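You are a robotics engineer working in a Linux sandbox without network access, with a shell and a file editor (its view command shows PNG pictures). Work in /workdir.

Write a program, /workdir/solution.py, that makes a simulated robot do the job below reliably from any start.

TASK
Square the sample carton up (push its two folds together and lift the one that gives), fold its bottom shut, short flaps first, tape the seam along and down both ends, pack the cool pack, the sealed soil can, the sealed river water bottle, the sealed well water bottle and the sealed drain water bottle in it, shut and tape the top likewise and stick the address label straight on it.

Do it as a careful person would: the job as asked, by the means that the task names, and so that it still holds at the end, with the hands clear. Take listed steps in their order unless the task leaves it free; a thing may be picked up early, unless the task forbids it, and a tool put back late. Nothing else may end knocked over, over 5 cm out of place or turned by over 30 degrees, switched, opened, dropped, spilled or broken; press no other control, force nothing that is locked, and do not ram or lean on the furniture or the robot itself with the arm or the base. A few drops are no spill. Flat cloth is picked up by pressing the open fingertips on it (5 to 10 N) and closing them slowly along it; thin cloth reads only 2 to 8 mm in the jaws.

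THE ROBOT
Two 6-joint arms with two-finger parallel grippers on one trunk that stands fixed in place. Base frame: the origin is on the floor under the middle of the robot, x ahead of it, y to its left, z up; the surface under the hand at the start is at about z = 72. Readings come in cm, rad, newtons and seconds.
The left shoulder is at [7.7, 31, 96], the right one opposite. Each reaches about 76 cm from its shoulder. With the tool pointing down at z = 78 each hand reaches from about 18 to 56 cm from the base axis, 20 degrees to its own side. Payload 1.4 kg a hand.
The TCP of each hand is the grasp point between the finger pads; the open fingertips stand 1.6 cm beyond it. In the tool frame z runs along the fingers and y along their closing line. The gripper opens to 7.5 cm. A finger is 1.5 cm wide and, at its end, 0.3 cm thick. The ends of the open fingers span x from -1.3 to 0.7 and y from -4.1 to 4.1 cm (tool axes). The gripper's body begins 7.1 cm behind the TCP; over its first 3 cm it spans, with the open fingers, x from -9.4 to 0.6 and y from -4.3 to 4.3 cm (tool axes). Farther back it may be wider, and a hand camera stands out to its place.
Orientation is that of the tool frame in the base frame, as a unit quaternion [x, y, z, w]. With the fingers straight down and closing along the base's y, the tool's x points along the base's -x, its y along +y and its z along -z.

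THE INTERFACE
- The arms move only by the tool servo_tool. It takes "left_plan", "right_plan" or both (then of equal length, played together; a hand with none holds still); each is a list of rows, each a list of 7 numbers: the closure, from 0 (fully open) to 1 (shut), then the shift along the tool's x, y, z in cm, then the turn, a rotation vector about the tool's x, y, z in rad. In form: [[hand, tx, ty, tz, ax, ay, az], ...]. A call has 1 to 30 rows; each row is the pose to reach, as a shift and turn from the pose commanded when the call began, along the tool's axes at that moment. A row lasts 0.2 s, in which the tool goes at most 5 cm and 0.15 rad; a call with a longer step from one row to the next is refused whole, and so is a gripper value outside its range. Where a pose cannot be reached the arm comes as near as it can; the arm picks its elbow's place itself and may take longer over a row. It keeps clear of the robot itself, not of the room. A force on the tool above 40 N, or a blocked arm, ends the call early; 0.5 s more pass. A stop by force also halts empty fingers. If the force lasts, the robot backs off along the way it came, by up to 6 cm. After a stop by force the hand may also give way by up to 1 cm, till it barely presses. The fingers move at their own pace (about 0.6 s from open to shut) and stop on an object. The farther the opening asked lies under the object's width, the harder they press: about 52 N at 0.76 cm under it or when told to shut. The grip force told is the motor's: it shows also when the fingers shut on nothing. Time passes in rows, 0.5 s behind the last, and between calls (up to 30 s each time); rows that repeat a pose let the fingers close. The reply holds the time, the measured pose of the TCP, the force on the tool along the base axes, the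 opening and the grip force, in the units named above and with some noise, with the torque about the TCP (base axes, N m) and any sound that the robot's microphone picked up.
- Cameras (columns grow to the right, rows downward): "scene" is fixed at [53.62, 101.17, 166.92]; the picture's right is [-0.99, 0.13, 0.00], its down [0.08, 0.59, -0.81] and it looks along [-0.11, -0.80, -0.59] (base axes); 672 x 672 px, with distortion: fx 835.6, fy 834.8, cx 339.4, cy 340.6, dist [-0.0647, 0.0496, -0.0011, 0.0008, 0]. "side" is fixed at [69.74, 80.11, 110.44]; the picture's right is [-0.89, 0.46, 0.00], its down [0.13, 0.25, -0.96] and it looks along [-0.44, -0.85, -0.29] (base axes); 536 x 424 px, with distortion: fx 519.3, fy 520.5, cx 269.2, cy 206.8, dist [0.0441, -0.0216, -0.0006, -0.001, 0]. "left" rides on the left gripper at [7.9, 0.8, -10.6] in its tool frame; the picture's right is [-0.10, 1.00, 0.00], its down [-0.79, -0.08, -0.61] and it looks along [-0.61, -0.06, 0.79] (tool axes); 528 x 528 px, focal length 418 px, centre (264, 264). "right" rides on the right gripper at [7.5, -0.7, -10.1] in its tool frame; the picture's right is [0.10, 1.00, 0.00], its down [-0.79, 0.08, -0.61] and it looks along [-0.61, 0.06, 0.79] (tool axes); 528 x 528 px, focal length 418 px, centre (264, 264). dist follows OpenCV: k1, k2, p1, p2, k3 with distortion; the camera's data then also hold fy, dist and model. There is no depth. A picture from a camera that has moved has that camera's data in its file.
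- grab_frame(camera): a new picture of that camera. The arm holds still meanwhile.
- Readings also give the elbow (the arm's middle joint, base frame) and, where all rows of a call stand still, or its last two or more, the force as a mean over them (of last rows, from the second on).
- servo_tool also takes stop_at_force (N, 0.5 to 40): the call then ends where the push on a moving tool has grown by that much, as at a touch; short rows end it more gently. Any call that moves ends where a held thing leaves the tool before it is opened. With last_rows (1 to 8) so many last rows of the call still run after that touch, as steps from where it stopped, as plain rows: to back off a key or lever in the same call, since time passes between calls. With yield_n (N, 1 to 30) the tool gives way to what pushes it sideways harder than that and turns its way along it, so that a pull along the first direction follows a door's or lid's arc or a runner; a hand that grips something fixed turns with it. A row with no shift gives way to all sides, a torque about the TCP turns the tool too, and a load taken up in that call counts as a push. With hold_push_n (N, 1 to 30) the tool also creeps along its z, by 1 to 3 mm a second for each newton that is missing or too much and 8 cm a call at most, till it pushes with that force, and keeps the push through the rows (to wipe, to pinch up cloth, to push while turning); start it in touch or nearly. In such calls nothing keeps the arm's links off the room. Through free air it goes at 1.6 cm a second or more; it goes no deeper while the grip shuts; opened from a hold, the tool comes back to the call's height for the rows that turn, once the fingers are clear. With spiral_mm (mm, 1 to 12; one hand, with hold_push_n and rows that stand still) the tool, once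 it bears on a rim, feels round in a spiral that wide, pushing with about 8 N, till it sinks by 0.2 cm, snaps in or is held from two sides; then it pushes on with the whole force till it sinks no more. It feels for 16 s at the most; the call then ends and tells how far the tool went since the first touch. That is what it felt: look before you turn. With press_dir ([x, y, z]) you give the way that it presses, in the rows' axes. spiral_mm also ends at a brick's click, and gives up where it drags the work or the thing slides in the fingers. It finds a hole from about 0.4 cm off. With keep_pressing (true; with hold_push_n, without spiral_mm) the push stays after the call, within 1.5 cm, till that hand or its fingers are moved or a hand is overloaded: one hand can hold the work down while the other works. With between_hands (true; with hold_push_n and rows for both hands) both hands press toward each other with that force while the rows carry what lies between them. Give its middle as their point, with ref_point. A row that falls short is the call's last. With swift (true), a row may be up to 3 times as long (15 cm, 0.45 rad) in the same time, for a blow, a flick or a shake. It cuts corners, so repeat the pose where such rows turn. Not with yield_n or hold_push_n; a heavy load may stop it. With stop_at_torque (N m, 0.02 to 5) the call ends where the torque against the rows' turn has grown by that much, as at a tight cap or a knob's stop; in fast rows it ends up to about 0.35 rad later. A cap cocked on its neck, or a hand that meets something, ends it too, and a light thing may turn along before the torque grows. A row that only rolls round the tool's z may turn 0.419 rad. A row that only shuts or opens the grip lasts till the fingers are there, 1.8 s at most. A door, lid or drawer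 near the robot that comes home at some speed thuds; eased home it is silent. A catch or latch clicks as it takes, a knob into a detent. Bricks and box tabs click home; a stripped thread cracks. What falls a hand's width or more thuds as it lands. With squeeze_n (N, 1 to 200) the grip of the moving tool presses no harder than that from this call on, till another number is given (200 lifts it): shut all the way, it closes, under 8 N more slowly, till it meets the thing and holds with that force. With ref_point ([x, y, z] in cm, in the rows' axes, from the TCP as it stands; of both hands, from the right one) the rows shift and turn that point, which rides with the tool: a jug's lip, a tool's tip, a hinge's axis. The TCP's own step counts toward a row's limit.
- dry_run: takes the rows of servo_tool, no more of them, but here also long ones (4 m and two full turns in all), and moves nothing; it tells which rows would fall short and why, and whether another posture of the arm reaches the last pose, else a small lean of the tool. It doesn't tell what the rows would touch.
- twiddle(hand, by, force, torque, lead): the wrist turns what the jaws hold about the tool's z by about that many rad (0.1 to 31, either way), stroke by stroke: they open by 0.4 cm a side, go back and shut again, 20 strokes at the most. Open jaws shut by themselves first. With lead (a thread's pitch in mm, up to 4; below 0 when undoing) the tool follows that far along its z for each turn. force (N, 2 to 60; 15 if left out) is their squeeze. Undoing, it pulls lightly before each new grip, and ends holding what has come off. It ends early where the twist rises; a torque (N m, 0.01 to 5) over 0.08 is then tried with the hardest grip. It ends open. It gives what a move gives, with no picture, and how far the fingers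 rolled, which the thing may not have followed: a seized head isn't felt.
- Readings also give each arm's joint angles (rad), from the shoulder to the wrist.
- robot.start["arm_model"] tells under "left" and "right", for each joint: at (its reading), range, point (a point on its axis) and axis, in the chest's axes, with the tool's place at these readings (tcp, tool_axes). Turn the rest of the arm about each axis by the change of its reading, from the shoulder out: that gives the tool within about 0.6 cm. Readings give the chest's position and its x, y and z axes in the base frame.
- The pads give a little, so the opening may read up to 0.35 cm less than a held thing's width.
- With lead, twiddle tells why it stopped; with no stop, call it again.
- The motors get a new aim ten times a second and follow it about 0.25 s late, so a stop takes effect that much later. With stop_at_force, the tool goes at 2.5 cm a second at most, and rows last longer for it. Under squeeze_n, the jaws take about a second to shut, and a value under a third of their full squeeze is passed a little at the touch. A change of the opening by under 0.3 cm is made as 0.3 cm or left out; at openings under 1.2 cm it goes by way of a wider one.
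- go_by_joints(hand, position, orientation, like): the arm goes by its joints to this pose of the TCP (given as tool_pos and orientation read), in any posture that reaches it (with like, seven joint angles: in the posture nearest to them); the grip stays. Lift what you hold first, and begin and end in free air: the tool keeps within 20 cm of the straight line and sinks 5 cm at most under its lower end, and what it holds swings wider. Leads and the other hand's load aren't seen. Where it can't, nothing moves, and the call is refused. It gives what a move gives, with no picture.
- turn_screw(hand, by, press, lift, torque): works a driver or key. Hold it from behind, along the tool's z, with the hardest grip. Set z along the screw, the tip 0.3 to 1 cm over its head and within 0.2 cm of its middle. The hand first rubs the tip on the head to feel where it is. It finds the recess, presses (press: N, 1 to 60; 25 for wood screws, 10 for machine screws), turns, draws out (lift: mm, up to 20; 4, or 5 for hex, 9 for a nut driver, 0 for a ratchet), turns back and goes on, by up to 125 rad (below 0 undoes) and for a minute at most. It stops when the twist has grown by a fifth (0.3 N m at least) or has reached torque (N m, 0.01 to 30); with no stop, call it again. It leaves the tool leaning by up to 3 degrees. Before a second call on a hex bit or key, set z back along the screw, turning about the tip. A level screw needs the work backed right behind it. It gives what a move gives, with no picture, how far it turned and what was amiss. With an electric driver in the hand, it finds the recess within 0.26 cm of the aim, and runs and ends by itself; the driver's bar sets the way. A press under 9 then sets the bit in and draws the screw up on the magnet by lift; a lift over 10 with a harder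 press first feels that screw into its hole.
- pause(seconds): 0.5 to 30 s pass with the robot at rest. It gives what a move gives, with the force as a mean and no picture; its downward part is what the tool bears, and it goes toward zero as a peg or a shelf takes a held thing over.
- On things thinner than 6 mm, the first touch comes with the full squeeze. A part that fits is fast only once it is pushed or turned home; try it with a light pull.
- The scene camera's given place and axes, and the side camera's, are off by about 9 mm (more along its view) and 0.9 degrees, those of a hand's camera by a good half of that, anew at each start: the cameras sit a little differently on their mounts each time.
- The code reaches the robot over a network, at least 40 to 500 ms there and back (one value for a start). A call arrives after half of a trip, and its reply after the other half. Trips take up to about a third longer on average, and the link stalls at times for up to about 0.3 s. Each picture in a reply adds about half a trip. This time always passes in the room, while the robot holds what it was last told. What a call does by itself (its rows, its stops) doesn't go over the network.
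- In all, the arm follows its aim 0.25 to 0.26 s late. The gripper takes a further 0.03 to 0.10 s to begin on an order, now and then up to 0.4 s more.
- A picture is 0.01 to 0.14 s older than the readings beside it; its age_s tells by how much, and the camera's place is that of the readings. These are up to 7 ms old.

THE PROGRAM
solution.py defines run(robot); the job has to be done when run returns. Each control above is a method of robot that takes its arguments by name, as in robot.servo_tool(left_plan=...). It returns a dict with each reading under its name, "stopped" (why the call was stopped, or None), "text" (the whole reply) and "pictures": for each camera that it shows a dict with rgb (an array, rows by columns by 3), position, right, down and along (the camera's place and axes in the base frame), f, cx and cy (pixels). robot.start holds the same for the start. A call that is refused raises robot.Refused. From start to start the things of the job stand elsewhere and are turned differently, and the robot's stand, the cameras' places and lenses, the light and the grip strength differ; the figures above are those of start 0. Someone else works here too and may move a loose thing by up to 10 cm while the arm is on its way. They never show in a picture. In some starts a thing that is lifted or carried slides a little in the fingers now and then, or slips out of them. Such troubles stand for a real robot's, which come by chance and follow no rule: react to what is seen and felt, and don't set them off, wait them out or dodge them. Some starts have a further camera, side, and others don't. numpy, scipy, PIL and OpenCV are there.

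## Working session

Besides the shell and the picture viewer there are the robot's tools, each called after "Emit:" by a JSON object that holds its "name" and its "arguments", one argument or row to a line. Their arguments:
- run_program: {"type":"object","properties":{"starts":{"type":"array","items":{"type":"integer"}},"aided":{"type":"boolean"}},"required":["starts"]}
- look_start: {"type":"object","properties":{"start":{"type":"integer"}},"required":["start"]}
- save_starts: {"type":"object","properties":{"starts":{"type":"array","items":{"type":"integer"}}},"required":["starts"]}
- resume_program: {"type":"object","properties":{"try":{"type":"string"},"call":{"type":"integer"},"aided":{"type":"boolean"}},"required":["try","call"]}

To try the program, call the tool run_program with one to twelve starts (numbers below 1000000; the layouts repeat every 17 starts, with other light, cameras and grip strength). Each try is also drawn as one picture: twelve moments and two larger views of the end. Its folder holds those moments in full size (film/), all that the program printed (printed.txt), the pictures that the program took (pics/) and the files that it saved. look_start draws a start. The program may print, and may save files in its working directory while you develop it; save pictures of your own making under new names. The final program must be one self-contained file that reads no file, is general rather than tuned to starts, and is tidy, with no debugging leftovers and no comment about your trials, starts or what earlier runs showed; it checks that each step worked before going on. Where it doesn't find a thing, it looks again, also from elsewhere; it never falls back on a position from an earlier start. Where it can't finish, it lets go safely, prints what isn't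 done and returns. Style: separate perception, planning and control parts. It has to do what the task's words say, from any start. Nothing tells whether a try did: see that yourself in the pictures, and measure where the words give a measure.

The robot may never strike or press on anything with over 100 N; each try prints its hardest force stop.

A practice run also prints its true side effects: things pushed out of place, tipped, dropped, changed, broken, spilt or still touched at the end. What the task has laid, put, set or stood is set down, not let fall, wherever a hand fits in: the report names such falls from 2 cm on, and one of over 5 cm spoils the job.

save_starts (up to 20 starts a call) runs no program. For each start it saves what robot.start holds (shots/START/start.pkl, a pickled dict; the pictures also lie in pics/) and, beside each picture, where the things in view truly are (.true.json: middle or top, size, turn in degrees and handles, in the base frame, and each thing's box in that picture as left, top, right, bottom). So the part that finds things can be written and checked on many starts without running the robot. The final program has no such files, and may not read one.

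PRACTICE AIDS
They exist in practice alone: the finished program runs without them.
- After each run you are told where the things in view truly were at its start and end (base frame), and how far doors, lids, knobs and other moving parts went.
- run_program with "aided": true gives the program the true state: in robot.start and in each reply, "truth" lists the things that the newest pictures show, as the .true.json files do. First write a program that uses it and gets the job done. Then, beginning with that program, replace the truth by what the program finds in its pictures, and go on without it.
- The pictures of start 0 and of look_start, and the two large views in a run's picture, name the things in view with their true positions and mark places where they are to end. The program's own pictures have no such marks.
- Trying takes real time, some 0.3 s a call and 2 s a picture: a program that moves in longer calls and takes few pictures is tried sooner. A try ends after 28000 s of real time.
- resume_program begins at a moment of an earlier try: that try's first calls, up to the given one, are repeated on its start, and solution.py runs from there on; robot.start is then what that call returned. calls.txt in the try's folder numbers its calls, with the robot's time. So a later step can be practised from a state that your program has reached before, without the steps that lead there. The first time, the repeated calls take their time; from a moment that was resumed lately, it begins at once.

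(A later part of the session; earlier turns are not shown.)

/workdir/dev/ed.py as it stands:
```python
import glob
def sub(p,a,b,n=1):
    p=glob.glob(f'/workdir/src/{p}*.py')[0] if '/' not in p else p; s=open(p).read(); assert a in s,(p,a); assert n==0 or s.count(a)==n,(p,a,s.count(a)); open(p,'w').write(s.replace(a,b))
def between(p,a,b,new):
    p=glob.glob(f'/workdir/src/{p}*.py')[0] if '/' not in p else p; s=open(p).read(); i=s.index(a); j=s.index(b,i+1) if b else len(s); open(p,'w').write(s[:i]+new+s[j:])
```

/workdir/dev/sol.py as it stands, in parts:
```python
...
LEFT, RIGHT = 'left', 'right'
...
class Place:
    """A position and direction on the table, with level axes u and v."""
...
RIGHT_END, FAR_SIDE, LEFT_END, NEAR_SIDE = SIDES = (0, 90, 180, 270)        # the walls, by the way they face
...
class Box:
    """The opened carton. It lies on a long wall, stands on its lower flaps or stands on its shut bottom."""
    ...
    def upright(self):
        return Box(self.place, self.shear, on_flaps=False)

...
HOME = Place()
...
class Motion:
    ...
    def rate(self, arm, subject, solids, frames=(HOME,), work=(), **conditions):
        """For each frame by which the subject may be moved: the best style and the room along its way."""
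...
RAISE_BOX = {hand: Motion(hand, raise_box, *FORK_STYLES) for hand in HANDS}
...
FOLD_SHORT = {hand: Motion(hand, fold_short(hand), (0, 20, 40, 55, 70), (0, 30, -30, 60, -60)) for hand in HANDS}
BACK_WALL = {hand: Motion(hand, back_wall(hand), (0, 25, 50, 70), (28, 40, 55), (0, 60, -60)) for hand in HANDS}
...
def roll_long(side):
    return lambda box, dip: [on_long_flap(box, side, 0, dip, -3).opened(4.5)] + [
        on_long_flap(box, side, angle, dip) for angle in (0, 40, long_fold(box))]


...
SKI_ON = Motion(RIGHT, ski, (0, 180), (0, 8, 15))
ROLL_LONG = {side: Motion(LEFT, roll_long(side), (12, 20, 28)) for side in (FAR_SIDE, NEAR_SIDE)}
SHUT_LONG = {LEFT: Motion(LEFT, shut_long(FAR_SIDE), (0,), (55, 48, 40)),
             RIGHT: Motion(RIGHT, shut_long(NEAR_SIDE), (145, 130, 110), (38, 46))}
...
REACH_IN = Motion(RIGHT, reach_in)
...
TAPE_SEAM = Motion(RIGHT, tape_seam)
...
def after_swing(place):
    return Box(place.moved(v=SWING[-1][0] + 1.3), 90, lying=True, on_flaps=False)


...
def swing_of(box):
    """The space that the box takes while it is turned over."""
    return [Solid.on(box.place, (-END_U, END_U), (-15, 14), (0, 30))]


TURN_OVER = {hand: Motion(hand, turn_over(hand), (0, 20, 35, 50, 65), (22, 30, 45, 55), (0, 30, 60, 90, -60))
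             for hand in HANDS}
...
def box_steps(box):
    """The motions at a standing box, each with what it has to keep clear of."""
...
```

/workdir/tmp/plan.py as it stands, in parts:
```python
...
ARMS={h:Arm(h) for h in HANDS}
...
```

```bash
cd /workdir/dev; python3 - <<'EOF'
from ed import *
sub('f_','roll_long(side), (12, 20, 28))','roll_long(side), (12, 20, 28, 38, 48))')
EOF
cd ..; dev/build; cat > tmp/region.py <<'EOF'
from plan import *
names={id(SKI_ON):'ski',id(ROLL_LONG[FAR_SIDE]):'rF',id(ROLL_LONG[NEAR_SIDE]):'rN',id(SHUT_LONG[LEFT]):'sL',id(SHUT_LONG[RIGHT]):'sR',id(TAPE_SEAM):'tp',id(FOLD_SHORT[LEFT]):'fL',id(FOLD_SHORT[RIGHT]):'fR',id(BACK_WALL[LEFT]):'bL',id(BACK_WALL[RIGHT]):'bR',id(REACH_IN):'in',id(TURN_OVER[LEFT]):'tL',id(TURN_OVER[RIGHT]):'tR',id(RAISE_BOX[RIGHT]):'up'}
xs,ys=np.arange(36,53,2),np.arange(2,-29,-4)
for yaw in map(int,sys.argv[1:]):
    places=[Place(x,y,yaw) for y in ys for x in xs]; box=Box(HOME,90); R={}
    turning=[(m,{'work':swing_of(box)}) for m in TURN_OVER.values()]
    for tag,subject,steps in (('',box.upright(),[(REACH_IN,{})]+box_steps(box.upright())),("'",box,box_steps(box)+turning),('',(after_swing(HOME),box.upright()),[(RAISE_BOX[RIGHT],{})])):
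        for m,c in steps: R[names[id(m)]+tag]=m.rate(ARMS[m.hand],subject,[],places,**c)[1]
    K=list(R); A=np.array([R[k] for k in K]); print('yaw',yaw,'x',xs)
    for i,y in enumerate(ys):
        print(f'{y:4d}',' | '.join(f"{K[A[:,n].argmin()]:>4s}{A[:,n].min():5.1f}" for n in range(i*len(xs),(i+1)*len(xs))))
EOF
cd tmp; python3 region.py -60 -45 -72
```

```text
yaw -60 x [36 38 40 42 44 46 48 50 52]
   2   tp -8.8 |   tp -8.2 |   tp -7.6 |   tp -5.8 |   in -5.8 |   in -8.5 |   in-11.3 |   in-14.1 |   in-17.0
  -2   tp -5.6 |   tp -5.5 |   tp -5.3 |   tp -4.4 |   in -5.9 |   in -5.7 |   in -7.1 |   in-10.1 |   in-13.1
  -6   tp -3.2 |   tp -2.3 |   tp -2.0 |   tp -1.1 |   in -2.2 |   in -6.4 |   in -6.1 |   in -6.5 |   in -9.6
 -10   tp -0.5 |   tp -0.5 |   tp -0.1 |   tp  0.5 |   in -0.4 |   in -2.2 |   in -6.8 |   in -6.5 |   in -6.5
 -14   tp -0.5 |   tp -0.5 |   tp -0.1 |   tp  0.5 |   in  0.5 |   in -0.8 |   in -2.8 |   in -7.0 |   in -6.7
 -18   tp -0.5 |   tp -0.5 |   tp -0.1 |   tp  0.5 |   in  0.9 |   in -0.2 |   in -1.7 |   in -4.1 |   in -7.2
 -22   tp -0.5 |   tp -0.5 |   tp -0.1 |  fL' -0.3 |  fL' -2.4 |  fL' -4.6 |  fL' -6.9 |  fL' -9.3 |  fL'-11.8
 -26  fL' -1.5 |  fL' -3.2 |  fL' -4.9 |  fL' -6.8 |  fL' -8.7 |  fL'-10.8 |  fL'-13.0 |  fL'-15.3 |  fL'-17.6
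yaw -45 x [36 38 40 42 44 46 48 50 52]
   2   tp -6.5 |   tp -5.9 |   in -6.5 |   in -6.4 |   in -6.2 |   in -8.4 |   in-11.1 |   in-14.0 |   in-16.9
  -2   tp -3.0 |   tp -2.4 |   in -1.6 |   in -3.7 |   in -6.9 |   in -6.7 |   in -7.0 |   in -9.9 |   in-12.9
  -6   tp -3.6 |   tp -2.1 |   tp -0.7 |   in -1.2 |   in -3.0 |   in -7.3 |   in -7.1 |   in -6.8 |   in -9.4
 -10   tp -5.0 |   tp -3.5 |   tp -1.8 |   tp -0.5 |   in -1.2 |   in -3.0 |   in -7.7 |   in -7.4 |   in -7.1
 -14   tp -5.3 |  tp' -3.5 |   tp -1.7 |   tp -0.5 |   tp -0.5 |   in -1.7 |   in -3.6 |   in -7.9 |  tR' -9.1
 -18  tp' -6.3 |  tp' -4.6 |   tp -2.5 |   tp -0.5 |  fL' -2.3 |  tR' -3.3 |  tR' -5.5 |  tR' -8.8 |  tR'-12.5
 -22   tp -5.1 |  tp' -3.6 |  fL' -4.6 |  fL' -6.6 |  fL' -5.2 |  fL' -6.3 |  tR' -8.9 |  tR'-12.6 |  tR'-16.1
 -26  fL' -7.7 |  fL' -9.4 |  fL' -8.2 |  fL' -9.1 |  fL'-10.9 |  fL'-12.8 |  fL'-14.8 |  fL'-16.9 |  tR'-19.3
yaw -72 x [36 38 40 42 44 46 48 50 52]
   2  tp'-11.1 |  tp'-10.9 |  tp'-11.0 |  tp'-11.3 |  tp'-11.8 |  tp'-12.5 |  tp'-13.3 |  tp'-14.3 |   in-17.1
  -2  tp' -3.1 |  tp' -2.9 |  tp' -3.0 |  tp' -3.4 |   in -5.2 |   in -5.0 |   in -7.2 |   in-10.2 |   in-13.2
  -6   tp -5.5 |   tp -3.4 |   tp -1.4 |   in  0.4 |   in -1.5 |   in -5.6 |   in -5.4 |   in -6.6 |   in -9.7
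 -10   tp -3.7 |   tp -1.9 |   tp -0.0 |   in  1.6 |   in  0.3 |   in -1.5 |   in -6.0 |   in -5.7 |   in -6.6
 -14   tp -0.4 |   tp  0.4 |   tp  1.7 |   in  2.2 |   in  1.2 |   in -0.2 |   in -2.1 |   in -6.3 |   in -6.0
 -18   tp -0.1 |   tp  0.4 |   tp  1.7 |  fL'  2.0 |   in  1.6 |   in  0.5 |  fL' -1.6 |  fL' -4.2 |  fL' -7.0
 -22   tp -0.1 |   tp  0.4 |   tp  1.7 |  fL' -0.1 |  fL' -2.4 |  fL' -4.7 |  fL' -7.2 |  fL' -9.7 |  fL'-12.3
 -26  fL' -0.6 |  fL' -2.4 |  fL' -4.3 |  fL' -6.4 |  fL' -8.5 |  fL'-10.7 |  fL'-13.0 |  fL'-15.4 |  fL'-17.9
```

```bash
cd /workdir; wc -l src/*.py
```

```text
   221 src/a_geometry.py
   129 src/b_robot.py
   250 src/b_things.py
   215 src/c_control.py
   455 src/d_perception.py
   178 src/e_planning.py
   374 src/f_motions.py
    75 src/g_gun.py
   203 src/g_layout.py
   139 src/h_items.py
   250 src/j_worker.py
    99 src/k_items.py
   158 src/l_erect.py
   160 src/m_fold.py
   195 src/n_tape.py
    55 src/o_turn.py
    65 src/p_label.py
    90 src/z_job.py
  3311 total
```

```bash
cd /workdir; cat src/g_layout.py
```

```text
# ---- where to work

DRIFT = -2.0                             # how far squaring up pushes the carton along its length
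BERTH = 2.0                              # the further room that the moving carton gets from the items


def as_spheres(points, radius=0.0):
    return np.c_[points, np.full(len(points), radius)]


def room_for(spheres, solids):
    return float(clearance(spheres[:, :3], spheres[:, 3], solids))


def in_the_way(world, zone):
    return [item for item in world.items if room_for(zone, item.solids()) < 1.1]


def all_but_flap(box, side):
    return [panel for index, panel in enumerate(box.panels()) if index != 2 * SIDES.index(side) + 1]


def box_steps(box):
    """The motions at a standing box, each with what it has to keep clear of."""
    steps = [(motion, {}) for motion in (SKI_ON, *ROLL_LONG.values(), *SHUT_LONG.values())]
    steps += [(TAPE_SEAM, {'held': HELD_GUN.spheres})]
    for hand in HANDS:
        steps += [(FOLD_SHORT[hand], {'work': all_but_flap(box, END[hand])}), (BACK_WALL[hand], {'work': box.panels()})]
    return steps


def plan_holding(world, arms, work):
    """Where both hands can hold the tube square, near the work place, and how much room they have there."""
    box, fixtures, floor = Box(HOME, 90), world.fixtures(), patch((-12, 12), (-8.4, 8.4), 3.0, 2.6)
    swings = grid((0, -8, -16, -24, -32), (0, -3))
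    places = [work.moved(shift - HALF_LENGTH, yaw=swing).moved(HALF_LENGTH) for swing, shift in swings]
    rooms = np.min([motion.rate(arms[motion.hand], box, fixtures, places)[1]
                    for motion in (*HOLD_SQUARE.values(), FOLD_SHORT[LEFT])]
                   + [[min(world.table.inset(place.world(floor)).min() + 1, clearance(place.world(floor), 0.0, fixtures))
                       for place in places]], 0)
    best = (np.minimum(rooms, 2.5) + swings @ [0.03, 0.08]).argmax()
    return places[best], rooms[best]


def plan_work(world, arms):
    """Places for folding and taping, best first, each with its merit and the spheres it needs free."""
    fixtures = world.fixtures()
    foot, floor = patch((-12, 12), (-8.4, 8.4), 3.0, 2.6), patch((-12.5, 12.5), (-12.5, 9), 3.0, 2.6)
    places = [Place(*numbers) for numbers in grid(np.arange(38, 55, 2), np.arange(-28, 5, 2), (-38, -45, -52, -60))]
    places = [place for place in places if world.table.inset(place.world(floor)).min() > 0
              and clearance(place.world(floor), 0.0, fixtures) > 1.5
              and clearance(place.world(foot), 0.0, world.gun.solids(world.gun_home)) > -0.8]
    box, rooms = Box(HOME, 90), np.full(len(places), 3.0)
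    turning = [(motion, {'work': swing_of(box)}) for motion in TURN_OVER.values()]
    for subject, steps in ((box.upright(), [(REACH_IN, {})] + box_steps(box.upright())), (box, box_steps(box) + turning),
                           ((after_swing(HOME), box.upright()), [(RAISE_BOX[RIGHT], {})])):
        for motion, conditions in steps:
            if places:
                rooms = np.minimum(rooms, motion.rate(arms[motion.hand], subject, fixtures, places, **conditions)[1])
                places, rooms = [place for place, room in zip(places, rooms) if room > -1], rooms[rooms > -1]
    plans = []
    for place, room in zip(places, rooms):
        for taped in (box.at(place), box.at(place).upright()):
            room = min(room, PIN_DOWN.rate(arms[LEFT], taped, fixtures, other=taping_spheres(arms[RIGHT], taped))[1][0])
        holding, room_there = plan_holding(world, arms, place)
        room = min(room, room_there)
        zone = np.vstack([as_spheres(place.world(floor), BERTH), as_spheres(holding.world(foot), BERTH), TURN_OVER[LEFT].sweep(box.at(place), (0, 22, 0)),
                          TURN_OVER[RIGHT].sweep(box.at(place), (50, 45, 30))])
        plans.append((min(room, 2) + 0.2 * room - 0.4 * len(in_the_way(world, zone)), place, zone))
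    return sorted(plans, key=lambda plan: -plan[0])


def slide_path(world, goal):
    """Places for the flat carton on its way to a goal, or None."""
    start, outline = world.carton.place.moved(8), border((-19.6, 19.6), (-FLAT_SIDE, FLAT_SIDE), 0.6)
    end, best = goal.moved(8), (0.1, None)
    for early, bulge in itertools.product((1, 2, 0.5), (ZERO, 5 * start.v, -5 * start.v, -5 * start.u)):
        middles = [Place(*(start.toward(end, share).origin + 4 * share * (1 - share) * bulge)[:2],
                         start.toward(end, share ** early).yaw) for share in np.linspace(0, 1, 9)]
        rooms = clearance(np.array([middle.world(outline) for middle in middles]), 0.0, world.fixtures() + TRUNK)
        room = min(1.5, (rooms + np.linspace(1, 0, 9) ** 4)[1:].min())
        if room > best[0] + 0.2 and world.table.inset(np.array([middle.origin for middle in middles])).min() > 5:
            best = room, [middle.moved(-8) for middle in middles]
    return best[1]


def plan_slide(world, arms, places, solids):
    """The ways of two fingertips, far apart, that press on the flat carton and lead it through these places."""
    spots = grid(np.arange(-9, 27, 7), (-10.5, 0, 10.5), [1.0])
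    tips, styles = np.stack([place.world(spots) for place in places], 1), grid((0, 30, -30), (70, 55), (0, 60, -60))
    spot, rooms, rots, spheres = np.arange(len(spots)).repeat(3), {}, {}, {}
    for hand, arm in arms.items():
        head, dip, roll = styles.T[:, None, :, None]
        rot = aim(bearing(tips - arm.base)[:, None] + head, dip, roll)
        room = ease(arm, (tips[:, None] - rot @ TIP)[:, :, ::2], rot[:, :, ::2], 0, solids).min(-1)
        merit = np.minimum(room, 3) - np.linspace(0, 0.3, len(styles))
        style = (merit.reshape(len(spots), 3, -1).argmax(-1) + np.arange(3) * len(styles) // 3).ravel()
        rots[hand], rooms[hand] = rot[spot, style], np.minimum(room[spot, style], world.table.inset(tips).min(1)[spot])
        spheres[hand] = arm.spheres(arm.solve(tips[spot] - rots[hand] @ TIP, rots[hand])[0][:, ::4])
    room, span = np.minimum(rooms[LEFT][:, None], rooms[RIGHT]), norm(spots[spot][:, None] - spots[spot])
    left, right = np.nonzero((room > 0.3) & (span > 12))
    room = np.minimum(room[left, right], separation(spheres[LEFT][left], WIDE_RADII, spheres[RIGHT][right], WIDE_RADII).min(-1) - 2)
    if not np.any(room > 0.3):
        return None
    best = np.where(room > 0.3, np.minimum(room, 2.5) + np.minimum(span[left, right], 26) / 6, 0).argmax()
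    return {hand: [Target.tip(tip, rot, 0) for tip, rot in zip(tips[spot[index]], rots[hand][index])]
            for hand, index in ((LEFT, left[best]), (RIGHT, right[best]))}


def tube_sweep(lying, standing):
    """Points of the tube on its way from lying to standing."""
    corners = lying.place.local(np.vstack(lying.pieces())) - FLAT_SIDE * Y
    corners = np.vstack([corners, (corners[:, None] + corners[::5]).reshape(-1, 3)[::7] / 2])
    stages = [(lying, 0, 0), (lying, 24, 0)] + carry_stages(lying, standing)
    return np.vstack([box.place.world(corners @ spin(0, math.radians(tilt)) + FLAT_SIDE * Y)
                      for box, tilt, _ in stages + [(stages[-1][0], 90, 0)]])


def plan_raising(arms, lying, place, solids):
    """How to stand the lying tube up at a place: the room, the hand, its style and the standing tube."""
    best = (-np.inf,)
    for twist in (0, -15, 12, -30):
        standing = Box(place.moved(yaw=twist), lying.shear)
        room = min(3, clearance(tube_sweep(lying, standing), 0.0, solids + TRUNK) + 1,
                   *(Motion(hand, lambda box: [pinch_end(box, hand).opened(5).backed(off) for off in (0, PINCH_HOVER)])
                     .rate(arms[hand], standing, solids)[1][0] for hand in HANDS))
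        for hand in HANDS:
            (style,), (ease_of_arm,) = RAISE_BOX[hand].rate(arms[hand], (lying, standing), solids)
            if min(room, ease_of_arm) > best[0] + 0.2:
                best = min(room, ease_of_arm), hand, style, standing
    return best


def raising_zone(lying, hand, style, standing, berth=BERTH):
    return np.vstack([as_spheres(tube_sweep(lying, standing), berth), FORK_FLAP[hand].sweep(lying, style)])


def plan_squaring(world, arms, work, zone):
    """The place for squaring the carton up, with its merit and all spheres that have to be free."""
    fixtures, sheet = world.fixtures(), patch(FLAT_ENDS, (-FLAT_SIDE, FLAT_SIDE), 0.6, 3.0)
    tips = np.array([[FLAT_ENDS[0] - 3, 0, 0], [FLAT_ENDS[1] + 3, 0, 0], [0, FLAT_SIDE, 0]])
    places = [world.carton.place] + [Place(*numbers).moved(-8) for numbers in grid(
        np.arange(28, 54, 1.5), np.arange(-32, 16, 2), np.arange(-135, -44, 6))]
    places = [place for place in places if world.table.inset(place.world(tips)).min() > 2
              and world.table.inset(place.world(sheet)).min() > -6 and place.world(sheet)[:, 0].min() > 16.7
              and clearance(place.world(sheet), 0.0, fixtures) > 1]
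    if not places:
        return None
    ratings = [motion.rate(arms[motion.hand], HOME, fixtures, places) for motion in (STOP_FOLD, LIFT_FOLD)]
    rooms = np.minimum(np.minimum(ratings[0][1], ratings[1][1]), np.maximum(
        *(FORK_FLAP[hand].rate(arms[hand], Box(HOME.moved(DRIFT), TUBE_SHEAR, True), fixtures, places)[1] for hand in HANDS)))

    def merit(place, room, spheres):
        return (min(room, 2) + 0.2 * min(room, 3) - 0.4 * len(in_the_way(world, spheres))
                - place.distance(work) / 60 + 0.4 * (place is world.carton.place))

    plans = []
    for index in np.flatnonzero(rooms > 0.3):
        place = places[index]
        spheres = np.vstack([zone, as_spheres(place.moved(DRIFT).world(sheet), BERTH), STOP_FOLD.sweep(place, ratings[0][0][index]),
                             LIFT_FOLD.sweep(place, ratings[1][0][index])])
        plans.append((merit(place, rooms[index], spheres), place, rooms[index], spheres))
    best, (holding, _) = None, plan_holding(world, arms, work)
    for bound, place, room, spheres in sorted(plans, key=lambda plan: -plan[0])[:40]:
        if best and best[0] >= bound:
            break
        lying = Box(place.moved(DRIFT), TUBE_SHEAR, True)
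        raising, hand, style, standing = plan_raising(arms, lying, holding, fixtures)
        path = slide_path(world, place) if raising > 0.3 else None
        if path and plan_slide(world, arms, path[:5], fixtures) and plan_slide(world, arms, path[4:], fixtures):
            spheres = np.vstack([spheres, raising_zone(lying, hand, style, standing),
                                 *(as_spheres(stop.world(sheet), BERTH / 2) for stop in path[1:])])
            if not best or merit(place, min(room, raising), spheres) > best[0]:
                best = merit(place, min(room, raising), spheres), place, spheres
    return best


def plan_layout(world, arms):
    """Where to square up, where to work, and the spheres that the items have to be clear of."""
    tried, best = [], None
    for merit, work, zone in plan_work(world, arms):
        if len(tried) < (2 if best else 6) and all(work.distance(other) > 4 for other in tried):
            tried.append(work)
            squaring = plan_squaring(world, arms, work, zone)
            if squaring and (not best or merit + squaring[0] > best[0]):
                best = merit + squaring[0], squaring[1], work, squaring[2]
    if not best:
        raise Setback('no room to work in')
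    return best[1:]




def plan_labelling(world, arms):
    """The dip at the feeder and the hold on the label that leave the most room, there and at the box."""
    box, feeder = world.carton, world.feeder

    def way(_, dip, hold):
        return peel_label(feeder.place, dip, *hold) + lay_label(box, *hold)

    motion = Motion(LEFT, way, (28, 20, 36), LABEL_HOLDS)
    (style,), (room,) = motion.rate(arms[LEFT], None, world.solids(box, feeder), work=box.solids() + feeder.solids())
    return style, room
```

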